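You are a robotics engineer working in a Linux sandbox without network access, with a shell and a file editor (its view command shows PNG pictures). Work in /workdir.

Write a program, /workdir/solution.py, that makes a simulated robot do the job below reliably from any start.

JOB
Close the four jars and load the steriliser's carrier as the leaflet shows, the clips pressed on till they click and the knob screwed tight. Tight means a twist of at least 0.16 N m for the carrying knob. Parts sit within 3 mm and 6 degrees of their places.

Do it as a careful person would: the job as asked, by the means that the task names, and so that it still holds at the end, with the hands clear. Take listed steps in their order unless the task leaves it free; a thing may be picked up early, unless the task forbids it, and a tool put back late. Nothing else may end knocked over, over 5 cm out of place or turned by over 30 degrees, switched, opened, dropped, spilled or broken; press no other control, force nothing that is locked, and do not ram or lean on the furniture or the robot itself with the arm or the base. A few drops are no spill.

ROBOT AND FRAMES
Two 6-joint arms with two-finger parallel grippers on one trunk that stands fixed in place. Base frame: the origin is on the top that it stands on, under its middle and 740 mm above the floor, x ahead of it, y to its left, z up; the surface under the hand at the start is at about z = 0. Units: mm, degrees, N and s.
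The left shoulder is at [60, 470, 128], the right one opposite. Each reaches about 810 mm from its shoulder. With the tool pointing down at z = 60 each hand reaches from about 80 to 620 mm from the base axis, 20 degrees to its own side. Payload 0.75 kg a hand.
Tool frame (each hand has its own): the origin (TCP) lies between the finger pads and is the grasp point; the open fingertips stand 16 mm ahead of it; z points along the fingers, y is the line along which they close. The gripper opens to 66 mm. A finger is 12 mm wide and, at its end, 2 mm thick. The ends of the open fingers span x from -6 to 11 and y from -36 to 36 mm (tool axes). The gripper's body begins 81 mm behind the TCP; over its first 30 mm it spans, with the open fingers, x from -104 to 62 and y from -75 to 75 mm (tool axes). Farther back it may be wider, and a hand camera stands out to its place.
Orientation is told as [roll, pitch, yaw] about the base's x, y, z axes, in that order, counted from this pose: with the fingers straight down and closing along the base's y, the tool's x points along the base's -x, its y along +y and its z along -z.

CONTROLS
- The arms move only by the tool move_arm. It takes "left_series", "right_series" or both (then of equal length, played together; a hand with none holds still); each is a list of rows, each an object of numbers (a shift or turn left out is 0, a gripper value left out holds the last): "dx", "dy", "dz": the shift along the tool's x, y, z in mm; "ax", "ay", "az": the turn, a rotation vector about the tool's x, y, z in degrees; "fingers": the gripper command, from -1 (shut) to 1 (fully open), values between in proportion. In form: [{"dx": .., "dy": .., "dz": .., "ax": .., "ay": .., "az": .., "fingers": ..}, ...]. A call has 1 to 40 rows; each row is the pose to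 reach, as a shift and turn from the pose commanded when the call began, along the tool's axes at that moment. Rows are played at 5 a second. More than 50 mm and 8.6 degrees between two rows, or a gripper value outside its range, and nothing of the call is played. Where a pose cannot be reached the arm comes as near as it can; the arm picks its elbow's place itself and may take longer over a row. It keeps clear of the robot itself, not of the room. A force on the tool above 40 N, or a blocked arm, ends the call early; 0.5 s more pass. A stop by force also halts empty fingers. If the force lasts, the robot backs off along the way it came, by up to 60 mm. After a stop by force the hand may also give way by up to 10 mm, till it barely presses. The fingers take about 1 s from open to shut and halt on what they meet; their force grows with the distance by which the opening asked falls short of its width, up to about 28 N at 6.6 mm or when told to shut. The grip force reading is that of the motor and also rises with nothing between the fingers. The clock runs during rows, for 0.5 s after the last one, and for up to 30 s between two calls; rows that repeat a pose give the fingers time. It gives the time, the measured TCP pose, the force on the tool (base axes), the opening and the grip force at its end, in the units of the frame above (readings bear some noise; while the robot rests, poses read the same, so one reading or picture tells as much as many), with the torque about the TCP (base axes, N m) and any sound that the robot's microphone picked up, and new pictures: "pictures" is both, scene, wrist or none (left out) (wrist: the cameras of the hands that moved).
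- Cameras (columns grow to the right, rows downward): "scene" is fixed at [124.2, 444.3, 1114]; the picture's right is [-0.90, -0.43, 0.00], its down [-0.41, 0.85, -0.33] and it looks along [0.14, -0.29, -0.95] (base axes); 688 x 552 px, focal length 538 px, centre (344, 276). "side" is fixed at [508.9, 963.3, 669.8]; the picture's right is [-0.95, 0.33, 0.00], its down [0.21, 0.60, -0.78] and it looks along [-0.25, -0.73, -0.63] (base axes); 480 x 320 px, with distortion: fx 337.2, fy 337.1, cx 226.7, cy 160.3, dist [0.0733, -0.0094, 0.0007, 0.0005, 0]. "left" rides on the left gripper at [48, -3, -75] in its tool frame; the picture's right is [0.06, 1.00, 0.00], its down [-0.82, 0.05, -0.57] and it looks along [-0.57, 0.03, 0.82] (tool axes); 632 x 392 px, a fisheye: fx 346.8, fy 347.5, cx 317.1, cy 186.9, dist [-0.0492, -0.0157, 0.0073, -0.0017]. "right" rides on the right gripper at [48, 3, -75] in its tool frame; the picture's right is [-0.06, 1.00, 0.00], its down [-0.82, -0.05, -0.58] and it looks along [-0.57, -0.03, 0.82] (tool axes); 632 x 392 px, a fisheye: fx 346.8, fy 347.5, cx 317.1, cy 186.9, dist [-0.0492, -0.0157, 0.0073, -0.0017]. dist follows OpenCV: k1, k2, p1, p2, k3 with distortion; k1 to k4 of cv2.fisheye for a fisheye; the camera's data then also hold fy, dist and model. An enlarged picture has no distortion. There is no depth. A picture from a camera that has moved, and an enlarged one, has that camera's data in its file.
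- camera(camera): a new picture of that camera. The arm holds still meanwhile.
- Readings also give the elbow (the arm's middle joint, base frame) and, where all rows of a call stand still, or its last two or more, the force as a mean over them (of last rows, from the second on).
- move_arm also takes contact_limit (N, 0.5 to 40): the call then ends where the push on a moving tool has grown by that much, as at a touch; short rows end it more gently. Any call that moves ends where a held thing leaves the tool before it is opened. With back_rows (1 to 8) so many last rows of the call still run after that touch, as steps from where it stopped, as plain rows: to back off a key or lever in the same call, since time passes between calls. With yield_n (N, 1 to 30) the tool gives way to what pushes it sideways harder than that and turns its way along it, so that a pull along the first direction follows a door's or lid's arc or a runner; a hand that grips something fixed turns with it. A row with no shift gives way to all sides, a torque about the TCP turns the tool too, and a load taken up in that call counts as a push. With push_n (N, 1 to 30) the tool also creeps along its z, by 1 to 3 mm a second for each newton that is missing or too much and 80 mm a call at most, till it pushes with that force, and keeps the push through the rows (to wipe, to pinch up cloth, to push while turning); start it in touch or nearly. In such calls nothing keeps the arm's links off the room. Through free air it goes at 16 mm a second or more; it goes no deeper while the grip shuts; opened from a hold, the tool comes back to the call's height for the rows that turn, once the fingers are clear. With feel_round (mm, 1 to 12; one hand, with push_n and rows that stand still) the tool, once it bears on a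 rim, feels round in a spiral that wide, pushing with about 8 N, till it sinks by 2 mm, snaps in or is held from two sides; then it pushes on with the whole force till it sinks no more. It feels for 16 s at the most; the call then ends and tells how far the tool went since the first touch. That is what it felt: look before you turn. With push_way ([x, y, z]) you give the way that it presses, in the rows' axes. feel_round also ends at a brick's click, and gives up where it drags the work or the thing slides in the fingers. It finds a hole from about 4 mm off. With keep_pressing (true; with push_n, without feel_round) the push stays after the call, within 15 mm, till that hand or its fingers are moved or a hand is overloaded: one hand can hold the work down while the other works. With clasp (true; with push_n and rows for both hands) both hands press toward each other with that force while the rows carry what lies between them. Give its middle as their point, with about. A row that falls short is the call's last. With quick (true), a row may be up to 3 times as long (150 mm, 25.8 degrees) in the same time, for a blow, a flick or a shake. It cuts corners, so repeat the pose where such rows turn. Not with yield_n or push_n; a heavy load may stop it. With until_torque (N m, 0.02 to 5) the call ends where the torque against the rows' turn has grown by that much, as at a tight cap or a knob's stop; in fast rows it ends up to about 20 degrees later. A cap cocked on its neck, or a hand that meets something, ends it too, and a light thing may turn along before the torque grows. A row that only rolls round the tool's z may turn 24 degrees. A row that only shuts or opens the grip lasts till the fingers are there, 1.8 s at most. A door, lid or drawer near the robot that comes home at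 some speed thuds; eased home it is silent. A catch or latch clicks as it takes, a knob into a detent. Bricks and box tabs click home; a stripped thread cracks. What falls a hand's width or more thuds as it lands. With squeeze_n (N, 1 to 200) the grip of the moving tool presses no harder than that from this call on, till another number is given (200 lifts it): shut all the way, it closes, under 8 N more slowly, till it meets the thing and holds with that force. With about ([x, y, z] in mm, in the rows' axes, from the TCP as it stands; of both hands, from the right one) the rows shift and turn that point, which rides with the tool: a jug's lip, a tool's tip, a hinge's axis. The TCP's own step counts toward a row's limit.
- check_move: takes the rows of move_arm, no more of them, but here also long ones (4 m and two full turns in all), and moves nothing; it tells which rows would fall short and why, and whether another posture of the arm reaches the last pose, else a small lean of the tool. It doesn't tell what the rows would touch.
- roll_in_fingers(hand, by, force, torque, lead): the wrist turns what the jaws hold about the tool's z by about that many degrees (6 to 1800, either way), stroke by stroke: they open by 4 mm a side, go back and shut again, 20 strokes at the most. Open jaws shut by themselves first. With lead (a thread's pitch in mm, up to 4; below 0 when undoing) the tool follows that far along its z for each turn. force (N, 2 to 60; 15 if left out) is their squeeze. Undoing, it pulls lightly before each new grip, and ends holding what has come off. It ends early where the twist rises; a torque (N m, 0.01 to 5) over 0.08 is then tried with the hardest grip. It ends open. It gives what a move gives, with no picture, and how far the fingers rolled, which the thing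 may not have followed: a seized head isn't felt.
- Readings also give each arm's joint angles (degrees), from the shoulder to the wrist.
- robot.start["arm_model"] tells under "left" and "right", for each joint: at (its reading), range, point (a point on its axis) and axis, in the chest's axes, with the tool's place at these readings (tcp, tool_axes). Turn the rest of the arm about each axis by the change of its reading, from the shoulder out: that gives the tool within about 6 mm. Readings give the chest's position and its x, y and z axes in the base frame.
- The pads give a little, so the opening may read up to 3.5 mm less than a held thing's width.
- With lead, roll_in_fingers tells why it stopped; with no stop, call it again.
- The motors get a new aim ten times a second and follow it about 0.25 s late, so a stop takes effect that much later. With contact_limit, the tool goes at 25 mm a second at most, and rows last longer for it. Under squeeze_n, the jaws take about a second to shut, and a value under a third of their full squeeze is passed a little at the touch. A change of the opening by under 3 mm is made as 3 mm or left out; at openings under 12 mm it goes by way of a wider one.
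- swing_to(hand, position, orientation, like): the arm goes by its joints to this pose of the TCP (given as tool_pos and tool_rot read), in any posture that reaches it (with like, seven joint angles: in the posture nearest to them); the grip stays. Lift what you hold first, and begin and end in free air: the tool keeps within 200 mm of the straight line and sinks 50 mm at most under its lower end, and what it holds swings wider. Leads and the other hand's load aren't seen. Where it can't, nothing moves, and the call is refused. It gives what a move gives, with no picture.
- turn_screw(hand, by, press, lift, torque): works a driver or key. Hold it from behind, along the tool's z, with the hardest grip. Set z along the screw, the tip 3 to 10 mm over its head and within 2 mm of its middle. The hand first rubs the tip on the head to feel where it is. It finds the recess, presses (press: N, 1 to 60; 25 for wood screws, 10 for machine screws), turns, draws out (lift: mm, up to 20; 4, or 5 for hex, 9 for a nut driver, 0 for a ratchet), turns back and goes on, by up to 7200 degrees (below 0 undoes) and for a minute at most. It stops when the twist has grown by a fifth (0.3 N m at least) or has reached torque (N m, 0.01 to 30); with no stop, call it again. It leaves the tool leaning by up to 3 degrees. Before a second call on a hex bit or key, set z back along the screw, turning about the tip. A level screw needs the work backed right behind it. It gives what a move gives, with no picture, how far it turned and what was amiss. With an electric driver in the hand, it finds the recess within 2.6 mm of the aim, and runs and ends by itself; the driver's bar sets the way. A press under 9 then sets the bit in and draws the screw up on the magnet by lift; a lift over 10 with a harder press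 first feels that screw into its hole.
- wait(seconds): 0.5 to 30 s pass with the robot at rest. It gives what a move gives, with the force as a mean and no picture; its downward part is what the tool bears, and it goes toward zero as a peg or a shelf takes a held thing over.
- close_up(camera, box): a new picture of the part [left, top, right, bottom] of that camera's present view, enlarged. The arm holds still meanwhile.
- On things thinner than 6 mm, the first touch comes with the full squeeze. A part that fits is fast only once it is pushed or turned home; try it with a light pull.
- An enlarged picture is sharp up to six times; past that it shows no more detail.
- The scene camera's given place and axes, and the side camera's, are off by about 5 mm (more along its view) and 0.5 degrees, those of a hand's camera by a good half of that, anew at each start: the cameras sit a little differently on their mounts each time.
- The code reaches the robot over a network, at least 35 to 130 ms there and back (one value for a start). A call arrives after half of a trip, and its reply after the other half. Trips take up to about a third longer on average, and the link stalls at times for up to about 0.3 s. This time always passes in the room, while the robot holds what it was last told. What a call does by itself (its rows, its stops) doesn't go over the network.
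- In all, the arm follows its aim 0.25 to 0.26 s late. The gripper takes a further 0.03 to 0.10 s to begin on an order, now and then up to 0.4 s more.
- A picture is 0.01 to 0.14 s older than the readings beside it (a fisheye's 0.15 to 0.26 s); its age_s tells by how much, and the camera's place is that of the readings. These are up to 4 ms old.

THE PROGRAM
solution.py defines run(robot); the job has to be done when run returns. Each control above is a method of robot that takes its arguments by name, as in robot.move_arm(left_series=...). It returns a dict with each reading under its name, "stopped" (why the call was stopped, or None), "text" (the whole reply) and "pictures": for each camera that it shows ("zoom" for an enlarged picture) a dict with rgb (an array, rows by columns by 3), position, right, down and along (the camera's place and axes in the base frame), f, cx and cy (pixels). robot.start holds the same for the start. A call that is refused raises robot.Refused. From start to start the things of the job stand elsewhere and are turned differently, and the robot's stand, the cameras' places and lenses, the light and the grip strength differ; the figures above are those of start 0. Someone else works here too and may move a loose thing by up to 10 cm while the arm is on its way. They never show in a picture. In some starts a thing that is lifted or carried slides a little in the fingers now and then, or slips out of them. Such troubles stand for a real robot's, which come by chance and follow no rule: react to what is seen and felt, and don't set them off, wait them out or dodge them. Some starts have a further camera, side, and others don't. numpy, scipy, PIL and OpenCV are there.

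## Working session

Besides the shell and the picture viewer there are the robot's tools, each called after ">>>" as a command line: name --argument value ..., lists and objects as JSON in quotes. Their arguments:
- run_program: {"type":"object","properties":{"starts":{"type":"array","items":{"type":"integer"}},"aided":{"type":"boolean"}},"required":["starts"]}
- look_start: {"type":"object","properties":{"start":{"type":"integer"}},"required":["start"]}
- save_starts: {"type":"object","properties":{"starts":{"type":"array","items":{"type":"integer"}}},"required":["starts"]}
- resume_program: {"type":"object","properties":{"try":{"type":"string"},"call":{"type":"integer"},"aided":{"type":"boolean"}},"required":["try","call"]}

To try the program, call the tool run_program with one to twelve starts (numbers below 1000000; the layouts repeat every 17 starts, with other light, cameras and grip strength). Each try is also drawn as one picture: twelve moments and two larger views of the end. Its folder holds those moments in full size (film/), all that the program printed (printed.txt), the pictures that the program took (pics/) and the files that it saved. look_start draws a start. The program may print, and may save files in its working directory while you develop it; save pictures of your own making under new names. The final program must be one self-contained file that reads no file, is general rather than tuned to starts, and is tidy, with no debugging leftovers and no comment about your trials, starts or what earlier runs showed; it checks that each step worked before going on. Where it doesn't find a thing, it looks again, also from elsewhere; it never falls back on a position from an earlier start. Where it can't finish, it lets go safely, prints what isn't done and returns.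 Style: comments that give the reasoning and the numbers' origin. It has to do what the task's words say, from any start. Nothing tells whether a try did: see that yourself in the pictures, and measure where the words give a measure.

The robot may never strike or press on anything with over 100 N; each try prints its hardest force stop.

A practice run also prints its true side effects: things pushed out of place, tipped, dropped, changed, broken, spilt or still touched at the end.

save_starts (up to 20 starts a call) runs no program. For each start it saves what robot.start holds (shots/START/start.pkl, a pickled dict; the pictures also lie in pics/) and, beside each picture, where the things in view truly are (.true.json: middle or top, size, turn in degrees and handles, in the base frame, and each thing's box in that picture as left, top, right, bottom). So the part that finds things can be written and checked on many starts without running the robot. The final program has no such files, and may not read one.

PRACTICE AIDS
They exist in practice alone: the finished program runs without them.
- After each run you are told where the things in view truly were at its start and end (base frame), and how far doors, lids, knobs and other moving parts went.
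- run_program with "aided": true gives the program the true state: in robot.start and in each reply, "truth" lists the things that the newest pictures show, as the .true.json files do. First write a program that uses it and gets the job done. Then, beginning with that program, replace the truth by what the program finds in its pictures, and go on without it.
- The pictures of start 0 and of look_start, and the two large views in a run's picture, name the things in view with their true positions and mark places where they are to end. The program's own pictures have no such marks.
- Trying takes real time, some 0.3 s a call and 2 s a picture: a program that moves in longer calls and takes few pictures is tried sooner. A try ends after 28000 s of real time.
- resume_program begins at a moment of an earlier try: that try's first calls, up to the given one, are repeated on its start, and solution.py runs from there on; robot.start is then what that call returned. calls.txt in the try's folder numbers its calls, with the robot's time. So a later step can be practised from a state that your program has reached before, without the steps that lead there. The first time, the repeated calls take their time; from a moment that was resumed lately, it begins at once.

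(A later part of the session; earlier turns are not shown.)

```bash
cd /workdir; (timeout 550 python3 /tmp/t25.py " " > /tmp/t25a.out 2>&1; timeout 900 python3 /tmp/t25.py "lid" > /tmp/t25b.out 2>&1;  timeout 900 python3 /tmp/t25.py "seal" >> /tmp/t25b.out 2>&1) & grep -vE "cal |settle" runs/041_start270/out.txt | awk -F'[][]' '$2>=235 && $2<=410' | cut -c1-190
```

```text
[240]   down 7.8 [-0.1  -0.02  8.2 ] [0.8, -0.7, 1.5] None None
[241]   down -1.5 [ 0.7  -1.34  0.63] [2.2, -2.2, 4.5] None None
[246] measure mirabelle jar moved [-0.53  1.02 -0.2   0.47  0.3   0.35] score 0.78 seen 1.00
[246] LET GO mirabelle jar [0.45 0.04 0.58] 0.24148627113649468 0.24585645855247243
[246]    truth mirabelle jar [374.0, -2.0, 53.0] 86.0 0 [12.0, 93.0]
[246] PLACED mirabelle jar [0.45 0.04 0.58] 0.24148627113649468 0.24585645855247243 t 449.7
[246]    truth mirabelle jar [374.0, -2.0, 53.0] 86.0 0 [12.0, 93.0]
[246] plan [('left', 5, 30, [380.0, -100.0])] 1.68
[250] measure damson jar moved [-0.77  0.53  1.21  0.04  0.07 -0.  ] score 0.90 seen 1.00
[257] measure damson jar moved [ 0.25  0.09 -0.28  0.03  0.02  0.  ] score 0.80 seen 1.00
[258]   in 8 [-0.1   0.88 -0.61]
[259]   in 0 [ 0.38 -0.25 -0.2 ]
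[260] gripped 55.4 32.6 skew 0
[261]   lift [ 0.12  0.71 -1.53]
[263]   scores 0.76 0.76 
[263] in hand damson jar [-0.06  0.42 -0.21 -0.01 -0.05 -0.1 ] score 0.80 seen 0.76 open 55.4 slide [ 0.26  0.35 -1.41 -0.01 -0.4  -0.1 ]
[269] measure carrier moved [ 1.6  -0.64  0.03 -0.27  0.17 -0.73] score 0.70 seen 0.37
[272]   scores 0.78 0.95 WIDE !
[272] in hand damson jar [-5.99  1.16 -4.42 -0.58 -7.09 -0.6 ] score 0.88 seen 0.75 open 55.1 slide [ 1.41  0.49 -0.72 -0.58 -7.49 -0.7 ]
[277]   down 7.8 [ 0.78 -1.39 12.07] [-0.9, -1.0, 5.3] None None
[278]   down -1.5 [ 4.61 -3.58 12.5 ] [1.0, -1.9, 9.9] None None
[282] measure carrier moved [-0.69  0.84  0.   -0.13  0.25 -0.54] score 0.66 seen 0.34
[285]   scores 0.81 0.83 
[285] in hand damson jar [ 0.95  0.13  0.09 -0.03  1.16 -0.04] score 0.85 seen 0.74 open 55.1 slide [ 1.23  0.56 -1.52 -0.62 -6.33 -0.74]
[288]   down 7.8 [ 0.01 -2.02 12.36] [-0.3, -1.0, 4.1] None None
[289]   down -1.5 [ 3.69 -4.3  12.84] [1.4, -3.2, 10.8] None None
[293] measure carrier moved [-0.33 -0.69 -0.38  0.02 -0.24  0.  ] score 0.74 seen 0.35
[296]   scores 0.80 0.81 
[296] in hand damson jar [ 0.59  0.06 -0.01 -0.02  0.86 -0.02] score 0.81 seen 0.74 open 55.1 slide [ 0.98  0.59 -2.18 -0.64 -5.47 -0.75]
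[299]   down 7.8 [ 1.52 -2.65 13.72] [2.6, -5.0, 8.3] None None
[300]   down -1.5 [ 4.97 -4.92 13.71] [2.5, -8.3, 12.7] None None
[301] TROUBLE the damson jar does not go in ['    ~~~~~~~~~~^^^^^^^^^^^^^', '    tool = self.put_in(seat)', '    raise Trouble(f"the {seat.kind.name} does not go in")']
[309] plan [('left', 6, 30, [381.0, -100.0])] 1.77
[314] measure damson jar moved [ -5.82 -14.6    2.    -0.04   0.42  -0.02] score 0.05 seen 1.00
[316] measure damson jar moved [-30.82 -21.92  -0.1    0.34  -0.93   0.13] score 0.14 seen 1.00
[316] TROUBLE the damson jar is not where it was ['  File "solution.py", line 2134, in look_at', '           ~~~~~~~~~~~~^^^^^^^^^^^^^^^^^^^^^^^^^^^^^', '    raise Lost(thing)']
[316] look_around [408.54 302.44   0.  ] ['damson jar']
[320]   found damson jar ['[444. 340.  39.] 0.76/0.56']
[326] EXAMINE damson jar [444.11 340.33  38.5 ] {0} [] score 0.60 [444.74 341.28   0.78  -0.05  -0.04  11.01] 0.0675931932838071
[326]    truth damson jar [437.0, 345.0, 41.0] 86.0 0 [0.0, 81.0]
[326] plan [('left', 8, 40, [381.0, -100.0])] 2.0
[331] measure damson jar moved [-1.47 -0.94  0.68  0.28  0.03 -0.99] score 0.76 seen 0.77
[338] measure damson jar moved [0.09 0.41 0.07 0.03 0.07 0.75] score 0.67 seen 0.74
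[339]   in 8 [ 0.   -0.75  1.46]
[340]   in 0 [-0.45  0.78 -1.73]
[343] gripped 55.8 32.4 skew 0
[344]   lift [-0.54  0.15 -2.02]
[346]   scores 0.72 0.73 
[346] in hand damson jar [-0.23  1.58 -0.42 -0.11 -0.32  1.24] score 0.72 seen 0.54 open 55.8 slide [-0.5   0.44 -1.74 -0.11 -0.36  1.24]
[351] measure carrier moved [-0.81 -0.12 -0.19 -0.03  0.04 -0.02] score 0.79 seen 0.24
[354]   scores 0.44 0.46 
[354] in hand damson jar [-0.09  0.13 -0.22 -0.17  0.09  0.18] score 0.56 seen 0.54 open 55.4 slide [-0.67  0.26 -1.89 -0.28 -0.27  1.43]
[361]   down 7.8 [-0.37 -0.41  7.91] [0.4, -0.6, 1.9] None None
[362]   down -1.5 [-0.1  -1.11  0.98] [-0.1, -0.8, 2.6] None None
[367] measure damson jar moved [-4.83  2.92  2.01 -0.38  1.71  0.23] score 0.47 seen 0.70
[367] LET GO damson jar [-1.78 -4.96  2.85] 0.29058862935710295 1.5037328579786455
[367]    truth damson jar [372.0, -96.0, 53.0] -179.0 0 [12.0, 93.0]
[367] TROUBLE the damson jar sits askew ['  File "solution.py", line 2476, in fill', '    ~~~~~~~~~~^^^^^^^^^^^^^', '    raise Trouble(f"the {thing.kind.name} sits askew")']
[367] plan [('right', 0, 0, [380.0, -100.0])] 1.06
[375] measure damson jar moved [ 3.71 -2.41 -2.37  0.45 -0.79  0.18] score 0.86 seen 1.00
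[380] measure damson jar moved [-0.11  0.12 -0.15  0.15 -0.12 -0.1 ] score 0.82 seen 1.00
[381]   in 8 [-0.7   0.3   0.72]
[382]   in 0 [ 0.82 -0.66  0.22]
[383] gripped 54.5 32.8 skew 0
[384]   lift [-0.11 -0.09 -2.61]
[386]   scores 0.67 0.68 
[386] in hand damson jar [-0.95 -0.9  -0.27  0.67 -0.66  0.83] score 0.74 seen 0.75 open 54.5 slide [ 0.1  -0.07 -0.51  0.67 -0.56  0.83]
[389] measure carrier moved [-0.15  0.16 -0.17 -0.03  0.05 -0.02] score 0.82 seen 0.38
[392]   scores 0.70 0.71 
[392] in hand damson jar [-0.23 -0.03  0.08  0.04 -0.18  0.02] score 0.76 seen 0.75 open 54.5 slide [ 0.09 -0.06 -0.43  0.7  -0.74  0.84]
[397]   down 7.8 [ 0.09 -0.57  6.91] [0.1, 0.8, 1.4] None None
[398]   down -1.5 [ 0.29 -0.17  0.62] [0.6, 0.2, 8.7] None None
[403] measure damson jar moved [-0.26 -0.14  0.09  0.02  0.27 -1.15] score 0.87 seen 1.00
[403] LET GO damson jar [0.29 0.03 0.61] -1.0571741712720097 0.2766941942403116
[403]    truth damson jar [373.0, -96.0, 53.0] -179.0 0 [12.0, 93.0]
[403] PLACED damson jar [0.29 0.03 0.61] -1.0571741712720097 0.2766941942403116 t 666.6
[403]    truth damson jar [373.0, -96.0, 53.0] -179.0 0 [12.0, 93.0]
[403] plan [('right', 60, 0, [380.0, -101.0])] 1.73
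[407] measure seal moved [ 1.03 -0.61 -0.3   0.27 -0.6   0.02] score 0.97 seen 1.00
```

```bash
cd /workdir && cat dev/cur.py && cat mk.sh && wc -l src/* && tail -n 15 /tmp/t25a.out /tmp/t25b.out; ls runs | tail -5; df -h /workdir /tmp | cat
```

```text
RESUME=[]
#!/bin/bash
cd /workdir; cat src/[a-z]_*.py dev/cur.py "$@" dev/rec.py > solution.py; python3 -c "import ast;ast.parse(open('solution.py').read())"
   121 src/a_geometry.py
   103 src/b_camera.py
   346 src/c_arm.py
   151 src/d_room.py
   234 src/e_edges.py
   103 src/f_shapes.py
   241 src/g_find.py
   395 src/h_bench.py
   265 src/i_plan.py
   391 src/j_hands.py
   465 src/k_job.py
  2815 total
==> /tmp/t25a.out <==
040_start259 279 damson jar old 0.57 new True score 0.65 [677. -49.  40.] lean 0 |    truth damson jar [679.0, -44.0, 41.0] -14.0 0 [0.0, 81.0]
040_start259 288 damson jar old 0.59 new True score 0.64 [678. -49.  40.] lean 0 |    truth damson jar [679.0, -44.0, 41.0] -14.0 0 [0.0, 81.0]
040_start261 124 damson jar old 0.59 new True score 0.65 [185. 178.  27.] lean 88 |    truth damson jar [200.0, 176.0, 27.0] 84.0 87 [-14.0, 68.0]
040_start262 251 damson jar old 0.24 new True score 0.45 [362. -29.  52.] lean 0 |    truth damson jar [362.0, -32.0, 53.0] 141.0 0 [12.0, 93.0]
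040_start262 303 damson jar old 0.26 new True score 0.52 [363. -29.  50.] lean 1 |    truth damson jar [362.0, -32.0, 53.0] 141.0 0 [12.0, 93.0]
040_start262 406 damson jar old 0.19 new True score 0.54 [363. -30.  50.] lean 1 |    truth damson jar [362.0, -32.0, 53.0] 141.0 0 [12.0, 93.0]
040_start262 444 damson jar old 0.30 new True score 0.56 [362. -30.  50.] lean 1 |    truth damson jar [362.0, -32.0, 53.0] 141.0 0 [12.0, 93.0]
040_start263 110 mirabelle jar old 0.45 new True score 0.50 [395. 543.  39.] lean 3 |    truth mirabelle jar [391.0, 546.0, 41.0] 97.0 0 [0.0, 81.0]
040_start266 113 bean jar old 0.43 new True score 0.45 [364. 168.  39.] lean 2 |    truth bean jar [357.0, 178.0, 41.0] -76.0 0 [0.0, 81.0]
040_start268 147 mirabelle jar old 0.44 new True score 0.48 [189. 307.  38.] lean 1 |    truth mirabelle jar [192.0, 315.0, 41.0] 84.0 0 [0.0, 81.0]
041_start270 326 damson jar old 0.60 new True score 0.59 [445. 341.  39.] lean 0 |    truth damson jar [437.0, 345.0, 41.0] 86.0 0 [0.0, 81.0]
041_start273 166 cherry jar old 0.59 new True score 0.60 [304. 359.  28.] lean 88 |    truth cherry jar [304.0, 368.0, 27.0] 3.0 87 [-10.0, 64.0]
041_start273 212 mirabelle jar old 0.49 new True score 0.52 [241. 434.  40.] lean 2 |    truth mirabelle jar [239.0, 443.0, 41.0] -24.0 0 [0.0, 81.0]
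041_start277 220 cherry jar old 0.20 new False score 0.20 [170. 658.  30.] lean 89 |    truth mirabelle jar [317.0, 106.0, 53.0] -133.0 0 [12.0, 93.0]
041_start280 105 mirabelle jar old 0.43 new True score 0.44 [508. 578.  39.] lean 4 |    truth mirabelle jar [511.0, 580.0, 41.0] 98.0 0 [0.0, 81.0]

==> /tmp/t25b.out <==
041_start281
042_start275
043_start277
044_start272
045_start272
Filesystem      Size  Used Avail Use% Mounted on
/dev/vda        252G   29G   53G  36% /
/dev/vda        252G   29G   53G  36% /
```

```bash
cd /workdir && cat dev/rec.py && grep -n "# DEV" src/* | wc -l
```

```text
# ---- development harness (not part of the solution)
import pickle as _pk, time as _tm, traceback as _tb
np.set_printoptions(suppress=True,precision=2,linewidth=220)
def _strip(r):
    if not isinstance(r,dict): return r
    r=dict(r)
    if r.get('pictures'): r['pictures']={k:{a:b for a,b in v.items() if a!='rgb'} for k,v in r['pictures'].items()}
    return r
class _Rec:
    def __init__(s,robot):
        s._r=robot;s.start=robot.start;s.Refused=robot.Refused;s.calls=[];s.truth=robot.start.get('truth')
    def __getattr__(s,name):
        f=getattr(s._r,name)
        def g(**k):
            try: r=f(**k)
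            except s.Refused as e:
                s.calls.append((name,k,('refused',str(e))));log('REFUSED',name,str(e)[:300]);raise
            s.calls.append((name,k,_strip(r)))
            if r.get('truth'): s.truth=r['truth']
            if r.get('t',0)>3600 or _tm.process_time()>1400: raise RuntimeError('dev cap')
            return r
        return g
_out=None;_rec=None;_t0=_tm.time();SAVE={}
def log(*a):
    global _out
    if _out is None: _out=open('out.txt','w')
    print(f'[{len(_rec.calls)+_base if _rec else 0}]',*a,file=_out,flush=True)
def show(view,shape,pose,pillars=(),tag=''):
    im=view.rgb.copy();e,c,fr=shape.outline(view,pose,pillars)
    for u,f in zip(view.pixels(apply(pose,e[:,:3])),fr):
        if np.all(np.abs(u)<5000): cv2.circle(im,(int(u[0]*8),int(u[1]*8)),10 if f else 6,(255,0,255) if f else (0,255,255),-1,cv2.LINE_AA,3)
    cv2.putText(im,f'{len(_rec.calls)+_base} {tag}',(5,30),0,1,(255,255,0),2)
    global _n;_n+=1
    cv2.imwrite(f'v{len(_rec.calls)+_base:04d}_{_n:03d}.jpg',im[...,::-1])
    with open('views.pkl','ab') as f: _pk.dump((len(_rec.calls)+_base,pack(view),pose,pillars),f)
def pack(view): return dict(view.__dict__,layers={},rgb=cv2.imencode('.png',view.rgb)[1],hidden=np.packbits(view.hidden))
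_n=0;_base=0
def snap(job):
    K={id(k):k.name for k in KINDS};T={id(t):i for i,t in enumerate(job.things)}
    class P(_pk.Pickler):
        def persistent_id(s,o):
            if isinstance(o,Kind): return ('kind',o.name)
            if isinstance(o,_Rec): return ('robot',)
            if isinstance(o,Handling): return ('handling',next(k.name for k in HANDLING if HANDLING[k] is o))
            if isinstance(o,type) and o.__name__ in globals() and globals()[o.__name__] is o: return ('class',o.__name__)
        def reducer_override(s,o):
            if type(o).__name__ in('Arm','View','Thing','Lead','Job','Hands','Seat','Grip','Load'): return (object.__new__,(type(o),),{k:v for k,v in o.__dict__.items() if k!='layers'})
            return NotImplemented
    with open(f's{len(_rec.calls)+_base:04d}.snap','wb') as f: P(f).dump(job)
def restore(run,call):
    global _base;_base=call
    class U(_pk.Unpickler):
        def persistent_load(s,p): return _rec if p[0]=='robot' else globals()[p[1]] if p[0]=='class' else (lambda k:HANDLING[k] if p[0]=='handling' else k)(next(k for k in KINDS if k.name==p[1]))
    job=U(open(f'/workdir/runs/{run}/s{call:04d}.snap','rb')).load()
    for v in [job.scene]+[a.lens for a in job.arms]: v.layers={}
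    return job
def truth(name,near):
    ts=[t for t in (_rec.truth or []) if name.split()[-1] in t['name']]
    if ts: t=min(ts,key=lambda t:length(np.array(t['centre'])-near));log('   truth',t['name'],t['centre'],t['yaw'],t['tilt'],t['foot_top_z'])
_run=run
def run(robot):
    global _rec
    _rec=_Rec(robot)
    try: _run(_rec)
    except Exception:
        log(_tb.format_exc());print(_tb.format_exc()[-400:])
    finally:
        log('real time',round(_tm.time()-_t0),'cpu',round(_tm.process_time()),'peak',__import__('resource').getrusage(0).ru_maxrss//1024)
        _pk.dump((_strip(robot.start),_rec.calls,SAVE),open('rec.pkl','wb'))
_fresh=_run
def _run(robot):
    if robot.start['t']<1: return _fresh(robot)
    import glob
    for run_,call in RESUME:
        b=restore(run_,call)
        if abs(max(a.reply['t'] for a in b.arms)-robot.start['t'])<12: break
    else: raise RuntimeError('no snap %s'%robot.start['t'])
    for a in b.arms: a.__dict__.setdefault('stopped',None)
    b.__dict__.setdefault('handy',set());b.__dict__.setdefault('false_alarms',0)
    b.move=None
    if getattr(b,'table',None) is None:
        d=_pk.load(open(f'/workdir/runs/{run_}/rec.pkl','rb'))[2]['overviews'][0]
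        v=object.__new__(View);v.__dict__.update(d);v.rgb=cv2.imdecode(d['rgb'],1);v.layers={}
        v.hidden=np.unpackbits(d['hidden'])[:v.rgb.shape[0]*v.rgb.shape[1]].reshape(v.rgb.shape[:2])>0
        b.table=off_table(v.at(b.scene.pose))
    if 'resumed' in globals(): return resumed(b)
    try_to(b.work);b.withdraw();print(b.undone())
44
```

```bash
cd /workdir && grep -v "^04" /tmp/t25b.out | head -40; wc -l /tmp/t25a.out /tmp/t25b.out; pgrep -af t25; grep -c "new False" /tmp/t25a.out; grep "new False" /tmp/t25a.out; ./mk.sh && ls -la solution.py
```

```text
  26 /tmp/t25a.out
   0 /tmp/t25b.out
  26 total
18181 timeout 900 python3 /tmp/t25.py lid
2
040_start259 263 damson jar old 0.22 new False score 0.30 [687. -39.  49.] lean 34 |    truth damson jar [679.0, -44.0, 41.0] -14.0 0 [0.0, 81.0]
041_start277 220 cherry jar old 0.20 new False score 0.20 [170. 658.  30.] lean 89 |    truth mirabelle jar [317.0, 106.0, 53.0] -133.0 0 [12.0, 93.0]
-rw-r--r-- 1 agent agent 153657 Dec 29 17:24 solution.py
```

```bash
cd /workdir && cat src/k_job.py
```

```text
# ---------------------------------------------------------------------------------------------
# The job
# ---------------------------------------------------------------------------------------------

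# The knob drops 3.5 mm over its stud before the thread begins; it sinks by 1.25 mm a turn.
THREAD, PITCH = 8.5, 1.25
TIGHT = 0.42    # N m as read: twice what is asked, with the wrist's friction on top


class Seat:
    """A place for one thing, given in the carrier's frame. In a stack it is centred on the seat below."""

    def __init__(self, kind, local, below=None):
        self.kind, self.local, self.below, self.thing = kind, local, below, None

    @property
    def stack(self):
        return [self.below.thing, *self.below.stack] if self.below else []

    def pose(self, carrier):
        pose = carrier.pose @ self.local
        if self.below and self.below.thing:
            pose[:2, 3] = self.below.thing.pose[:2, 3]
        return pose

    def miss(self, thing, carrier):
        """A thing's shift from this seat along the seat's axes, and its turn about the upright."""
        local = inverse(self.pose(carrier)) @ thing.pose
        return local[:3, 3], wrap(bearing(local[:3, 0]), 360 / len(HANDLING[self.kind].turns))

    def holds(self, thing, carrier):
        """A seal or a clip stands high, and may lean, until it is pressed; the tube has some play."""
        offset, yaw = self.miss(thing, carrier)
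        high, leaning = (7, 9) if self.kind in (SEAL, CLIP, THERMOMETER) else (4.5, 3.5)
        return length(offset[:2]) < 4.5 and abs(offset[2]) < high and lean(thing.pose) < leaning and abs(yaw) < 20


def leaflet_steps():
    """The leaflet's steps in their order, each a list of seats that may be filled in any order.

    Its view from above, with the tube at the top, gives each jar's ring and each seal's tab, and
    has all clips lie crosswise.
    """
    stacks = []
    for jar, ring, tab in zip(JARS, (135, 45, 225, 315), (135, 45, 45, 135)):
        foot, stack = turn("z", ring) @ shift(RING_RADIUS, 0, SEAT_LEVEL) @ turn("z", -ring), [None]
        for kind, height, yaw in ((jar, 0, 0), (SEAL, 77, tab), (LID, 74.1, 0), (CLIP, 91.1, 0)):
            stack.append(Seat(kind, foot @ shift(0, 0, height) @ turn("z", yaw), stack[-1]))
        stacks.append(stack[1:])
    return [*map(list, zip(*stacks)), [Seat(KNOB, shift(0, 0, WASHER_TOP))], [Seat(THERMOMETER, shift(0, TUBE_Y, SEAT_LEVEL))]]


def askew(tools, direction):
    """A cost for fingers that do not close along this direction."""
    return 2 * np.sin(np.radians(bearing(tools[:, :3, 1]) - bearing(direction))) ** 2


def all_round(pose, make, *arguments):
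    """The tool poses that make() gives for each tilt, at each turn about the pose's z axis."""
    height, *rest = arguments
    return ((pose @ turn("z", ROUND))[:, None] @ np.array([make(height, tilt, *rest) for tilt in TILTS])).reshape(-1, 4, 4)


class Job(Hands):
    SPARE_TRIES = 10    # for each thing

    def __init__(self, robot):
        super().__init__(robot)
        self.steps = leaflet_steps()
        self.failures = []      # (thing, arm, grip) of the moves that went wrong
        self.move = None
        self.false_alarms = 0   # how often a hand has missed the carrier in this step, though it stood in its place
        self.handy = set()      # things that need not be brought out before their turn
        self.tight = False

    @property
    def seated(self):
        return [seat.thing for step in self.steps for seat in step if seat.thing]

    def loose(self, kind):
        return [thing for thing in self.all(kind) if thing not in self.seated]

    # ----- one thing

    def choose(self, seats):
        """The next thing and its seat: as few things as possible should have to change hands."""
        things = list(dict.fromkeys(thing for seat in seats for thing in self.loose(seat.kind)))
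        handling = HANDLING[seats[0].kind]
        places = np.array([seat.pose(self.carrier) for seat in seats])
        at_things = grip_costs(self.arms, handling, np.array([thing.pose for thing in things]))
        costs = np.minimum(at_things[:, None] + 1.5 * grip_costs(self.arms, handling, places), 4).min(3)
        for (i, thing), (j, seat) in itertools.product(enumerate(things), enumerate(seats)):
            costs[i, j] += 1e3 * (thing.kind is not seat.kind) + 2 * sum(failed is thing for failed, *_ in self.failures)
            # One that lies askew on a seat has to be seen to before another is put there.
            costs[i, j] -= 100 * (length((thing.pose - places[j])[:2, 3]) < 35)
        pairs = zip(*optimize.linear_sum_assignment(costs.min(2)))
        i, j = min(pairs, key=lambda pair: np.min(costs[pair] + [arm in self.parked for arm in self.arms]))
        return things[i], seats[j]

    def fetch(self, thing, seat, coming=()):
        """Get the thing into a grip that can seat it, by way of the table where it needs another.

        With blocks that are yet to come, it is only brought to a place where it can wait.
        """
        for _ in range(6):
            under = [other for other in self.seated if length((other.pose - thing.pose)[:2, 3]) < 20]
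            here, there = self.blocks(thing, *under), self.blocks(thing, *seat.stack)
            self.move = thing, None, None
            arm, grip, stop = plan(self.arms, thing, seat.pose(self.carrier), here, there,
                                   [failure[1:] for failure in self.failures], coming)
            self.move = thing, arm, grip
            arm.heard = ""
            self.take(arm, thing, grip, here)
            if thing.kind is CLIP and under and self.snaps_on():
                return self.let_go(seat.pose(self.carrier))
            self.raise_load(here)
            if stop is None:
                return
            self.put_down(stop, [*here, *coming])
            if coming:
                return
        raise Trouble(f"the {thing.kind.name} does not get to its place")

    def snaps_on(self):
        """A clip that is to be set straight may snap on as it is gripped, and would carry its jar off."""
        load, arm = self.load, self.load.arm
        self.lift(shift(0, 0, 10) @ load.taken_at)
        if "snap" in arm.heard:
            arm.go(arm.line(load.taken_at), pace=5)
        return "snap" in arm.heard

    def bring_out(self, seat):
        """Move the things of this seat's kind that the closed jars would hem in, while a hand gets at them."""
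        # The jars have 2 mm of play, and what only the scene camera has seen is known to about 4 mm.
        coming = [part + block(0, 0, 4, 6) for upper in itertools.chain(*self.steps[:4])
                  for part in Thing(upper.kind, upper.pose(self.carrier)).blocks()]
        for thing in self.loose(seat.kind):
            if thing not in self.handy:
                now, later = (picking_costs(self.arms, thing, blocks).min()
                              for blocks in (self.blocks(thing), self.blocks(thing, *self.all(*JARS)) + coming))
                if later > now + 0.5 and len(self.failures) < 3:
                    log('BRING OUT',thing.kind.name,thing.middle,now,later)  # DEV
                    self.fetch(thing, seat, coming)
                if np.isfinite(min(now, later)):    # else a loose jar may be in the way, which will go
                    self.handy.add(thing)

    def put_in(self, seat):
        """Lower the load into its seat. Where it lands on the rim, it is lifted and aimed anew."""
        load = self.load
        hosts = [thing for thing in seat.stack if thing.kind is not LID]    # clear glass hardly shows
        if not hosts and self.false_alarms < 2:     # else the scene camera's measure of the carrier has to do
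            hosts = [self.carrier]
        load.arm.heard = ""
        for _ in range(3):
            tool = self.carry(seat.pose(self.carrier), self.blocks(load.thing, *seat.stack), hosts)
            self.cur=(tool,seat);snap(self)  # DEV
            mouth = load.handling.mouth
            if seat.kind is KNOB:
                if self.lower(tool, mouth, THREAD - 4) < mouth + 2 and self.start_thread(tool):
                    return tool
            elif self.lower(tool, mouth, load.grip.drop or -1.5) < max(0.6 * mouth, load.grip.drop + 4.5):
                return tool
            load.arm.go(load.arm.line(shift(0, 0, load.handling.lift) @ tool), pace=10)
        raise Trouble(f"the {seat.kind.name} does not go in")

    def fill(self, thing, seat):
        # What was lost from sight may have been found in its seat; then only pressed parts are set anew.
        if not self.load and (seat.kind in (SEAL, CLIP) or not seat.holds(thing, self.carrier)):
            self.fetch(thing, seat)
        if self.load:
            self.mount(thing, seat)
        seat.thing = thing
        log('PLACED',thing.kind.name,*seat.miss(thing,self.carrier),lean(thing.pose),'t',max(a.reply['t'] for a in self.arms));truth(thing.kind.name,thing.middle);snap(self)  # DEV

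    def mount(self, thing, seat):
        """Put the held thing into its seat, see that it sits true, and press it home if it needs that."""
        arm = self.load.arm
        tool = self.put_in(seat)
        self.let_go()
        if seat.kind is KNOB:
            thing.pose = shift(0, 0, THREAD) @ seat.pose(self.carrier)
        elif seat.kind is CLIP and "snap" in arm.heard:
            thing.pose = seat.pose(self.carrier)    # a soft one snaps on while it is lowered
        else:
            drop = max(seat.miss(thing, self.carrier)[0][2] - 3, 0)     # what was let go above its seat has fallen in
            thing.pose = shift(0, 0, -drop) @ thing.pose
            thing.pose = self.look_at(arm, thing, tool, 5)
            log('LET GO',thing.kind.name,*seat.miss(thing,self.carrier),lean(thing.pose));truth(thing.kind.name,thing.middle)  # DEV
            if not seat.holds(thing, self.carrier):
                raise Trouble(f"the {thing.kind.name} sits askew")
        if seat.kind is SEAL:
            self.press_seal(arm, thing, seat, tool)
        if seat.kind is CLIP and "snap" not in arm.heard:
            self.press_clip(arm, thing, seat, tool)

    # ----- seals and clips

    def press(self, arm, thing, seat, top, opening, direction, forces):
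        """Press with the fingertips on the thing's top, harder step by step, or till it snaps."""
        flat = shift(*thing.pose[:2, 3], seat.pose(self.carrier)[2, 3]) @ turn("z", bearing(direction))
        tools = all_round(flat, touch, top)
        tool = self.reach_over(arm, tools, opening, self.blocks(thing, *seat.stack), askew(tools, direction))
        arm.settle(shift(0, 0, 8) @ tool, TIP, UP, (0.8, 0.8, 2))
        arm.advance(shift(0, 0, -2) @ tool)
        for force in forces:
            log('  press',arm.miss(tool,TIP),arm.reply[arm.side+'_wrist_force'],arm.reply['stopped'],arm.reply.get('heard'))  # DEV
            if arm.stopped or "snap" in arm.heard:
                break
            arm.bear_down(force)
        log('  press',arm.miss(tool,TIP),arm.reply[arm.side+'_wrist_force'],arm.reply['stopped'],arm.reply.get('heard'))  # DEV
        arm.go(arm.line(shift(0, 0, 20) @ tool), pace=10)

    def square_seal(self, arm, seal, seat):
        """Pinch seal and flange together. That centres the seal, and the jar is turned with its tab."""
        axis = shift(*seal.pose[:2, 3] / 2 + seat.below.thing.pose[:2, 3] / 2, SEAT_LEVEL)
        tools = all_round(axis, pinch, 74.5, 2)
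        on_tab = askew(tools, seal.pose[:3, 0]) < 0.4       # within 27 degrees of it
        tool = self.reach_over(arm, tools, FULL_OPENING, self.blocks(seal, *seat.stack),
                               np.where(on_tab, np.inf, askew(tools, seal.pose[:3, 2])))
        arm.settle(tool, TIP, UP, (1.2, 1.2, 1.3))
        arm.set_fingers(0)
        _, yaw = seat.miss(seal, self.carrier)
        arm.advance(axis @ turn("z", -yaw) @ inverse(axis) @ tool)
        seal.pose = axis @ turn("z", -yaw) @ inverse(axis) @ seal.pose
        self.open_up(arm, FULL_OPENING)

    def press_seal(self, arm, seal, seat, tool):
        """A seal rests on the lip's chamfer until it is pushed down on both sides, with some 10 N."""
        for done in range(4):
            if lean(seal.pose) > 2.2 or abs(seat.miss(seal, self.carrier)[1]) > 2.5:
                self.square_seal(arm, seal, seat)
                seal.pose = self.look_at(arm, seal, tool, 4)
            self.press(arm, seal, seat, 4, 50, seal.pose[:3, 2], [9, 9])
            seal.pose = self.look_at(arm, seal, tool, 4)
            log('PRESSED',*seat.miss(seal,self.carrier),lean(seal.pose));truth('seal',seal.middle)  # DEV
            if lean(seal.pose) < 1.3 + 0.4 * done and abs(seat.miss(seal, self.carrier)[1]) < 2.5 + 0.5 * done:
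                return
        raise Trouble("the seal does not lie flat")

    def press_clip(self, arm, clip, seat, tool):
        """Press till it snaps. That centres it, but only from close by, and it cannot be turned afterwards."""
        seal = seat.stack[1]
        for _ in range(3):
            # The jar has 2 mm of play in its ring, and the clip may have pushed it.
            fit = self.fit(arm, seal, 3, settled=True)
            if fit.score > 0.5 and fit.seen > 0.25:
                seat.below.thing.pose[:2, 3] = seal.pose[:2, 3] = fit.pose[:2, 3]
            offset, yaw = seat.miss(clip, self.carrier)
            log('CLIP',offset,yaw,lean(clip.pose))  # DEV
            if abs(offset[1]) > 2 or abs(yaw) > 3:
                raise Trouble("the clip sits askew")
            # The robot ends a push at 40 N.
            self.press(arm, clip, seat, 10.4, 0, clip.pose[:3, 1], [4] * 10)
            if "snap" in arm.heard:
                clip.pose = seat.pose(self.carrier)
                return
            arm.set_fingers(50)
            clip.pose = self.look_at(arm, clip, tool, 5)
        raise Trouble("the clip does not snap on")

    # ----- the knob

    @staticmethod
    def stroke(arm, tool):
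        """The readings between which the wrist rolls the knob.

        A leaning tool tips its pads as it rolls, and is rolled only as far as keeps that under 11 degrees.
        """
        tilt = 180 - lean(tool)
        if tilt < 11:
            return -150, 150
        half = np.degrees(np.arcsin(np.sin(np.radians(11)) / np.sin(np.radians(tilt))))
        return np.clip(arm.solve(tool)[5] + [-half, half], -160, 160)

    @staticmethod
    def twist(arm):
        """The torque on the wrist's last joint. Its friction makes up about 0.05 N m of it."""
        return abs(arm.read_pose(arm.reply)[:3, 2] @ arm.reply[arm.side + "_wrist_torque"])

    def spin(self, arm, last, twists):
        """Roll the knob on to this reading of the wrist; tells whether it has met resistance.

        With 14 N the pads slip at about 0.3 N m, which spares the thread when the knob seats. But
        slipping pads creep off the knob, so the roll is slow, and ends at any rise over the twists so far.
        """
        arm.set_fingers(0, 14)
        for part in np.diff(np.linspace(arm.aim[5], last, int((last - arm.aim[5]) / 100) + 2)):
            stopped = arm.roll(part, 8, until_torque=0.15)
            log('  roll',arm.joints[5].round(1),round(self.twist(arm),2),arm.tool()[:3,3],arm.reply[arm.side+'_wrist_force'],stopped,arm.reply.get('heard'))  # DEV
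            if stopped or self.twist(arm) > np.median(twists) + 0.08:
                return True
            twists.append(self.twist(arm))
        return False

    def wring(self, arm):
        """Tighten with the full grip. The soft wrist gives 0.16 N m a degree, so single degrees dose it."""
        arm.set_fingers(0)
        twists = []
        while len(twists) < 14 and max(twists, default=0) < TIGHT:
            stopped = arm.roll(1, 2)
            log('  tighten',arm.joints[5].round(1),round(self.twist(arm),2),stopped,arm.reply.get('heard'))  # DEV
            if stopped:
                raise Trouble(f"the {arm.side} arm was stopped: {stopped}")
            twists.append(self.twist(arm))
        # Where the pads slip short of that, a steady 0.3 N m still leaves 0.16 beyond the most friction.
        return twists[-1] >= TIGHT or np.mean(twists[-6:]) > 0.3

    def start_thread(self, tool):
        """Give the knob a first turn, and try with a pull of some 5 N whether the thread has taken."""
        arm = self.load.arm
        arm.roll(min(120, self.stroke(arm, tool)[1] - arm.aim[5]), 12, until_torque=0.25)
        before = arm.tool()
        arm.follow(arm.line(shift(0, 0, 8) @ before), pace=4, learn=False)
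        log('PULL',arm.tool()[2,3]-before[2,3],arm.reply[arm.side+'_wrist_force'],arm.opening)  # DEV
        return arm.tool()[2, 3] - before[2, 3] < 4

    def tighten_knob(self):
        """Screw the knob down stroke by stroke, with the hand following it."""
        seat, handling = self.steps[4][0], HANDLING[KNOB]
        knob, place, blocks = seat.thing, seat.pose(self.carrier), self.blocks(seat.thing)
        costs = grip_costs(self.arms, handling, place[None], blocks)[0] + [2 * grip.cost for grip in handling.grips]
        best = np.unravel_index(costs.argmin(), costs.shape)
        arm, grip = self.arms[best[0]], handling.grips[best[1]]
        self.use(arm)
        self.set_opening(arm, FULL_OPENING)
        tool = best_turn(arm, knob, grip, place, blocks)[0] @ grip.pose
        with contextlib.suppress(Lost):     # it cannot leave its post, which tells its place well enough
            knob.pose[:2, 3] = self.look_at(arm, knob, tool, 4, settled=True)[:2, 3]
        tool = shift(*(knob.pose - place)[:2, 3]) @ tool
        first, last = self.stroke(arm, tool)
        log('KNOB',arm.side,180-lean(tool),first,last,(knob.pose-place)[:3,3])  # DEV
        felt, twists = False, [0.14]    # the most friction that the wrist shows
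        for done in range(int(3 * THREAD / PITCH * 360 / (last - first))):
            # Tipped pads may bind, so resistance is tried with a fresh grip in the middle of a stroke.
            roll = (first + last) / 2 if felt else first
            posture = np.append(arm.solve(shift(0, 0, knob.pose[2, 3] - WASHER_TOP) @ tool)[:5], roll)
            if not done:
                self.go_to(arm, arm.tool(posture) @ BACK_OFF)
            arm.go([posture], pace=40 if done else 10)
            arm.settle(arm.tool(posture), [0, 0, 0], UP, (0.8, 0.8, 2))
            tight = felt and self.wring(arm)
            felt = not felt and self.spin(arm, last, twists)
            knob.pose[2, 3] = max(WASHER_TOP, knob.pose[2, 3] - PITCH * (arm.joints[5] - roll) / 360)
            arm.set_fingers(FULL_OPENING)
            if tight:
                break
        self.open_up(arm, FULL_OPENING)
        log('TIGHT',tight,done,knob.pose[:3,3],'t',arm.reply['t'])  # DEV
        with contextlib.suppress(Lost):     # unseen, its height goes by the turns
            knob.pose = self.look_at(arm, knob, tool, 4)
        log('TIGHT',knob.pose[:3,3])  # DEV
        if not tight or knob.pose[2, 3] > WASHER_TOP + 3.5:
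            raise Trouble("the knob does not come tight on its washer")
        self.tight = True
        snap(self)  # DEV

    # ----- the whole job

    def attempt(self, action, tries):
        """Do something, and after each trouble put things in order and try again."""
        trouble = None
        for _ in range(tries):
            try:
                self.recover(trouble)
                return action()
            except Trouble as new:
                print("Trouble:", new)
                log('TROUBLE',new,_tb.format_exc().splitlines()[-6:-1:2]);snap(self)  # DEV
                trouble = new
                if self.move:
                    self.failures.append(self.move)
                    self.move = None
        raise trouble

    def recover(self, trouble):
        """Free the hand, and find what has been lost."""
        if self.load:
            self.confirm_load()
            # The thermometer's stand has less play than its tube, so the thermometer is kept in hand.
            if self.load.handling.rests:
                self.put_back()
        elif trouble:
            for arm in set(self.arms) - self.parked:
                self.step_back(arm, 0)
        if not isinstance(trouble, Lost):
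            return
        lost = trouble.thing
        self.lost.append(lost)
        if lost in (self.carrier, *self.seated):
            # The carrier may have been pushed. Only what is missed three times is taken to have left it.
            pushed = self.follow_carrier()
            self.false_alarms += lost is self.carrier and not pushed
            if pushed or lost is self.carrier or self.lost.count(lost) < 3:
                return
            for seat in itertools.chain(*self.steps):
                if lost in (seat.thing, *seat.stack):
                    seat.thing = None
        self.things.remove(lost)
        self.find(lost.kind, lost)

    def follow_carrier(self):
        """Find the carrier, and tell whether it has been pushed; what stands in it has gone along."""
        self.clear_view()
        pose = self.carrier.pose
        for spread, step, yaws in ((120, 4, np.arange(-40, 41, 4)), (4, 0.8, [0, -2, 2])):
            view = self.close_up(apply(pose, CARRIER.points * (1 + spread / 107)))
            fit = locate(CARRIER_SHAPE, view, pose @ turn("z", yaws), [8, 8, 1, 0.2, 0.2, 5], spread, step)
            pose = levelled(fit.pose)
        log('carrier now',gap(pose,self.carrier.pose),fit.score)  # DEV
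        if fit.score < 0.4:
            raise Lost(self.carrier)
        move = pose @ inverse(self.carrier.pose)
        for thing in (self.carrier, *self.seated):
            thing.pose = move @ thing.pose
        return length(gap(pose, inverse(move) @ pose)) > 4

    def advance(self):
        """Do the next thing in the first step of the leaflet that is not complete."""
        if self.steps[4][0].thing and not self.tight:
            return self.tighten_knob()
        seats, *later = filter(None, ([seat for seat in step if seat.thing is None] for step in self.steps))
        for step in later[:-1]:     # the thermometer, which comes last, can only wait in its stand
            self.bring_out(step[0])
        if not any(self.loose(seat.kind) for seat in seats):
            self.find(seats[0].kind)
            if not self.loose(seats[0].kind):
                raise Hopeless(f"no {seats[0].kind.name} is to be found")
        self.fill(*self.choose(seats))
        self.move, self.failures, self.false_alarms = None, [], 0

    def work(self):
        while self.undone():
            self.attempt(self.advance, self.SPARE_TRIES)

    def withdraw(self):
        """Set down what a hand still holds, and fold both arms away."""
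        for action in (self.confirm_load, self.put_back, self.set_down):
            if self.load:
                try_to(action)
        for arm in self.arms:
            try_to(self.park, arm)

    def undone(self):
        names = [seat.kind.name for step in self.steps for seat in step if seat.thing is None]
        return ([f"{name} not in place ({names.count(name)})" for name in dict.fromkeys(names)]
                + ["knob not tight"] * (not self.tight))


def try_to(action, *arguments):
    try:
        action(*arguments)
    except (Trouble, Hopeless) as trouble:
        print("Gave up:", trouble)


def run(robot):
    job = Job(robot)
    try_to(lambda: (job.attempt(job.set_up, 3), job.work()))
    job.withdraw()
    if job.undone():
        print("Not done:", "; ".join(job.undone()))
    else:
        print("The jars are closed and the carrier is loaded.")
```

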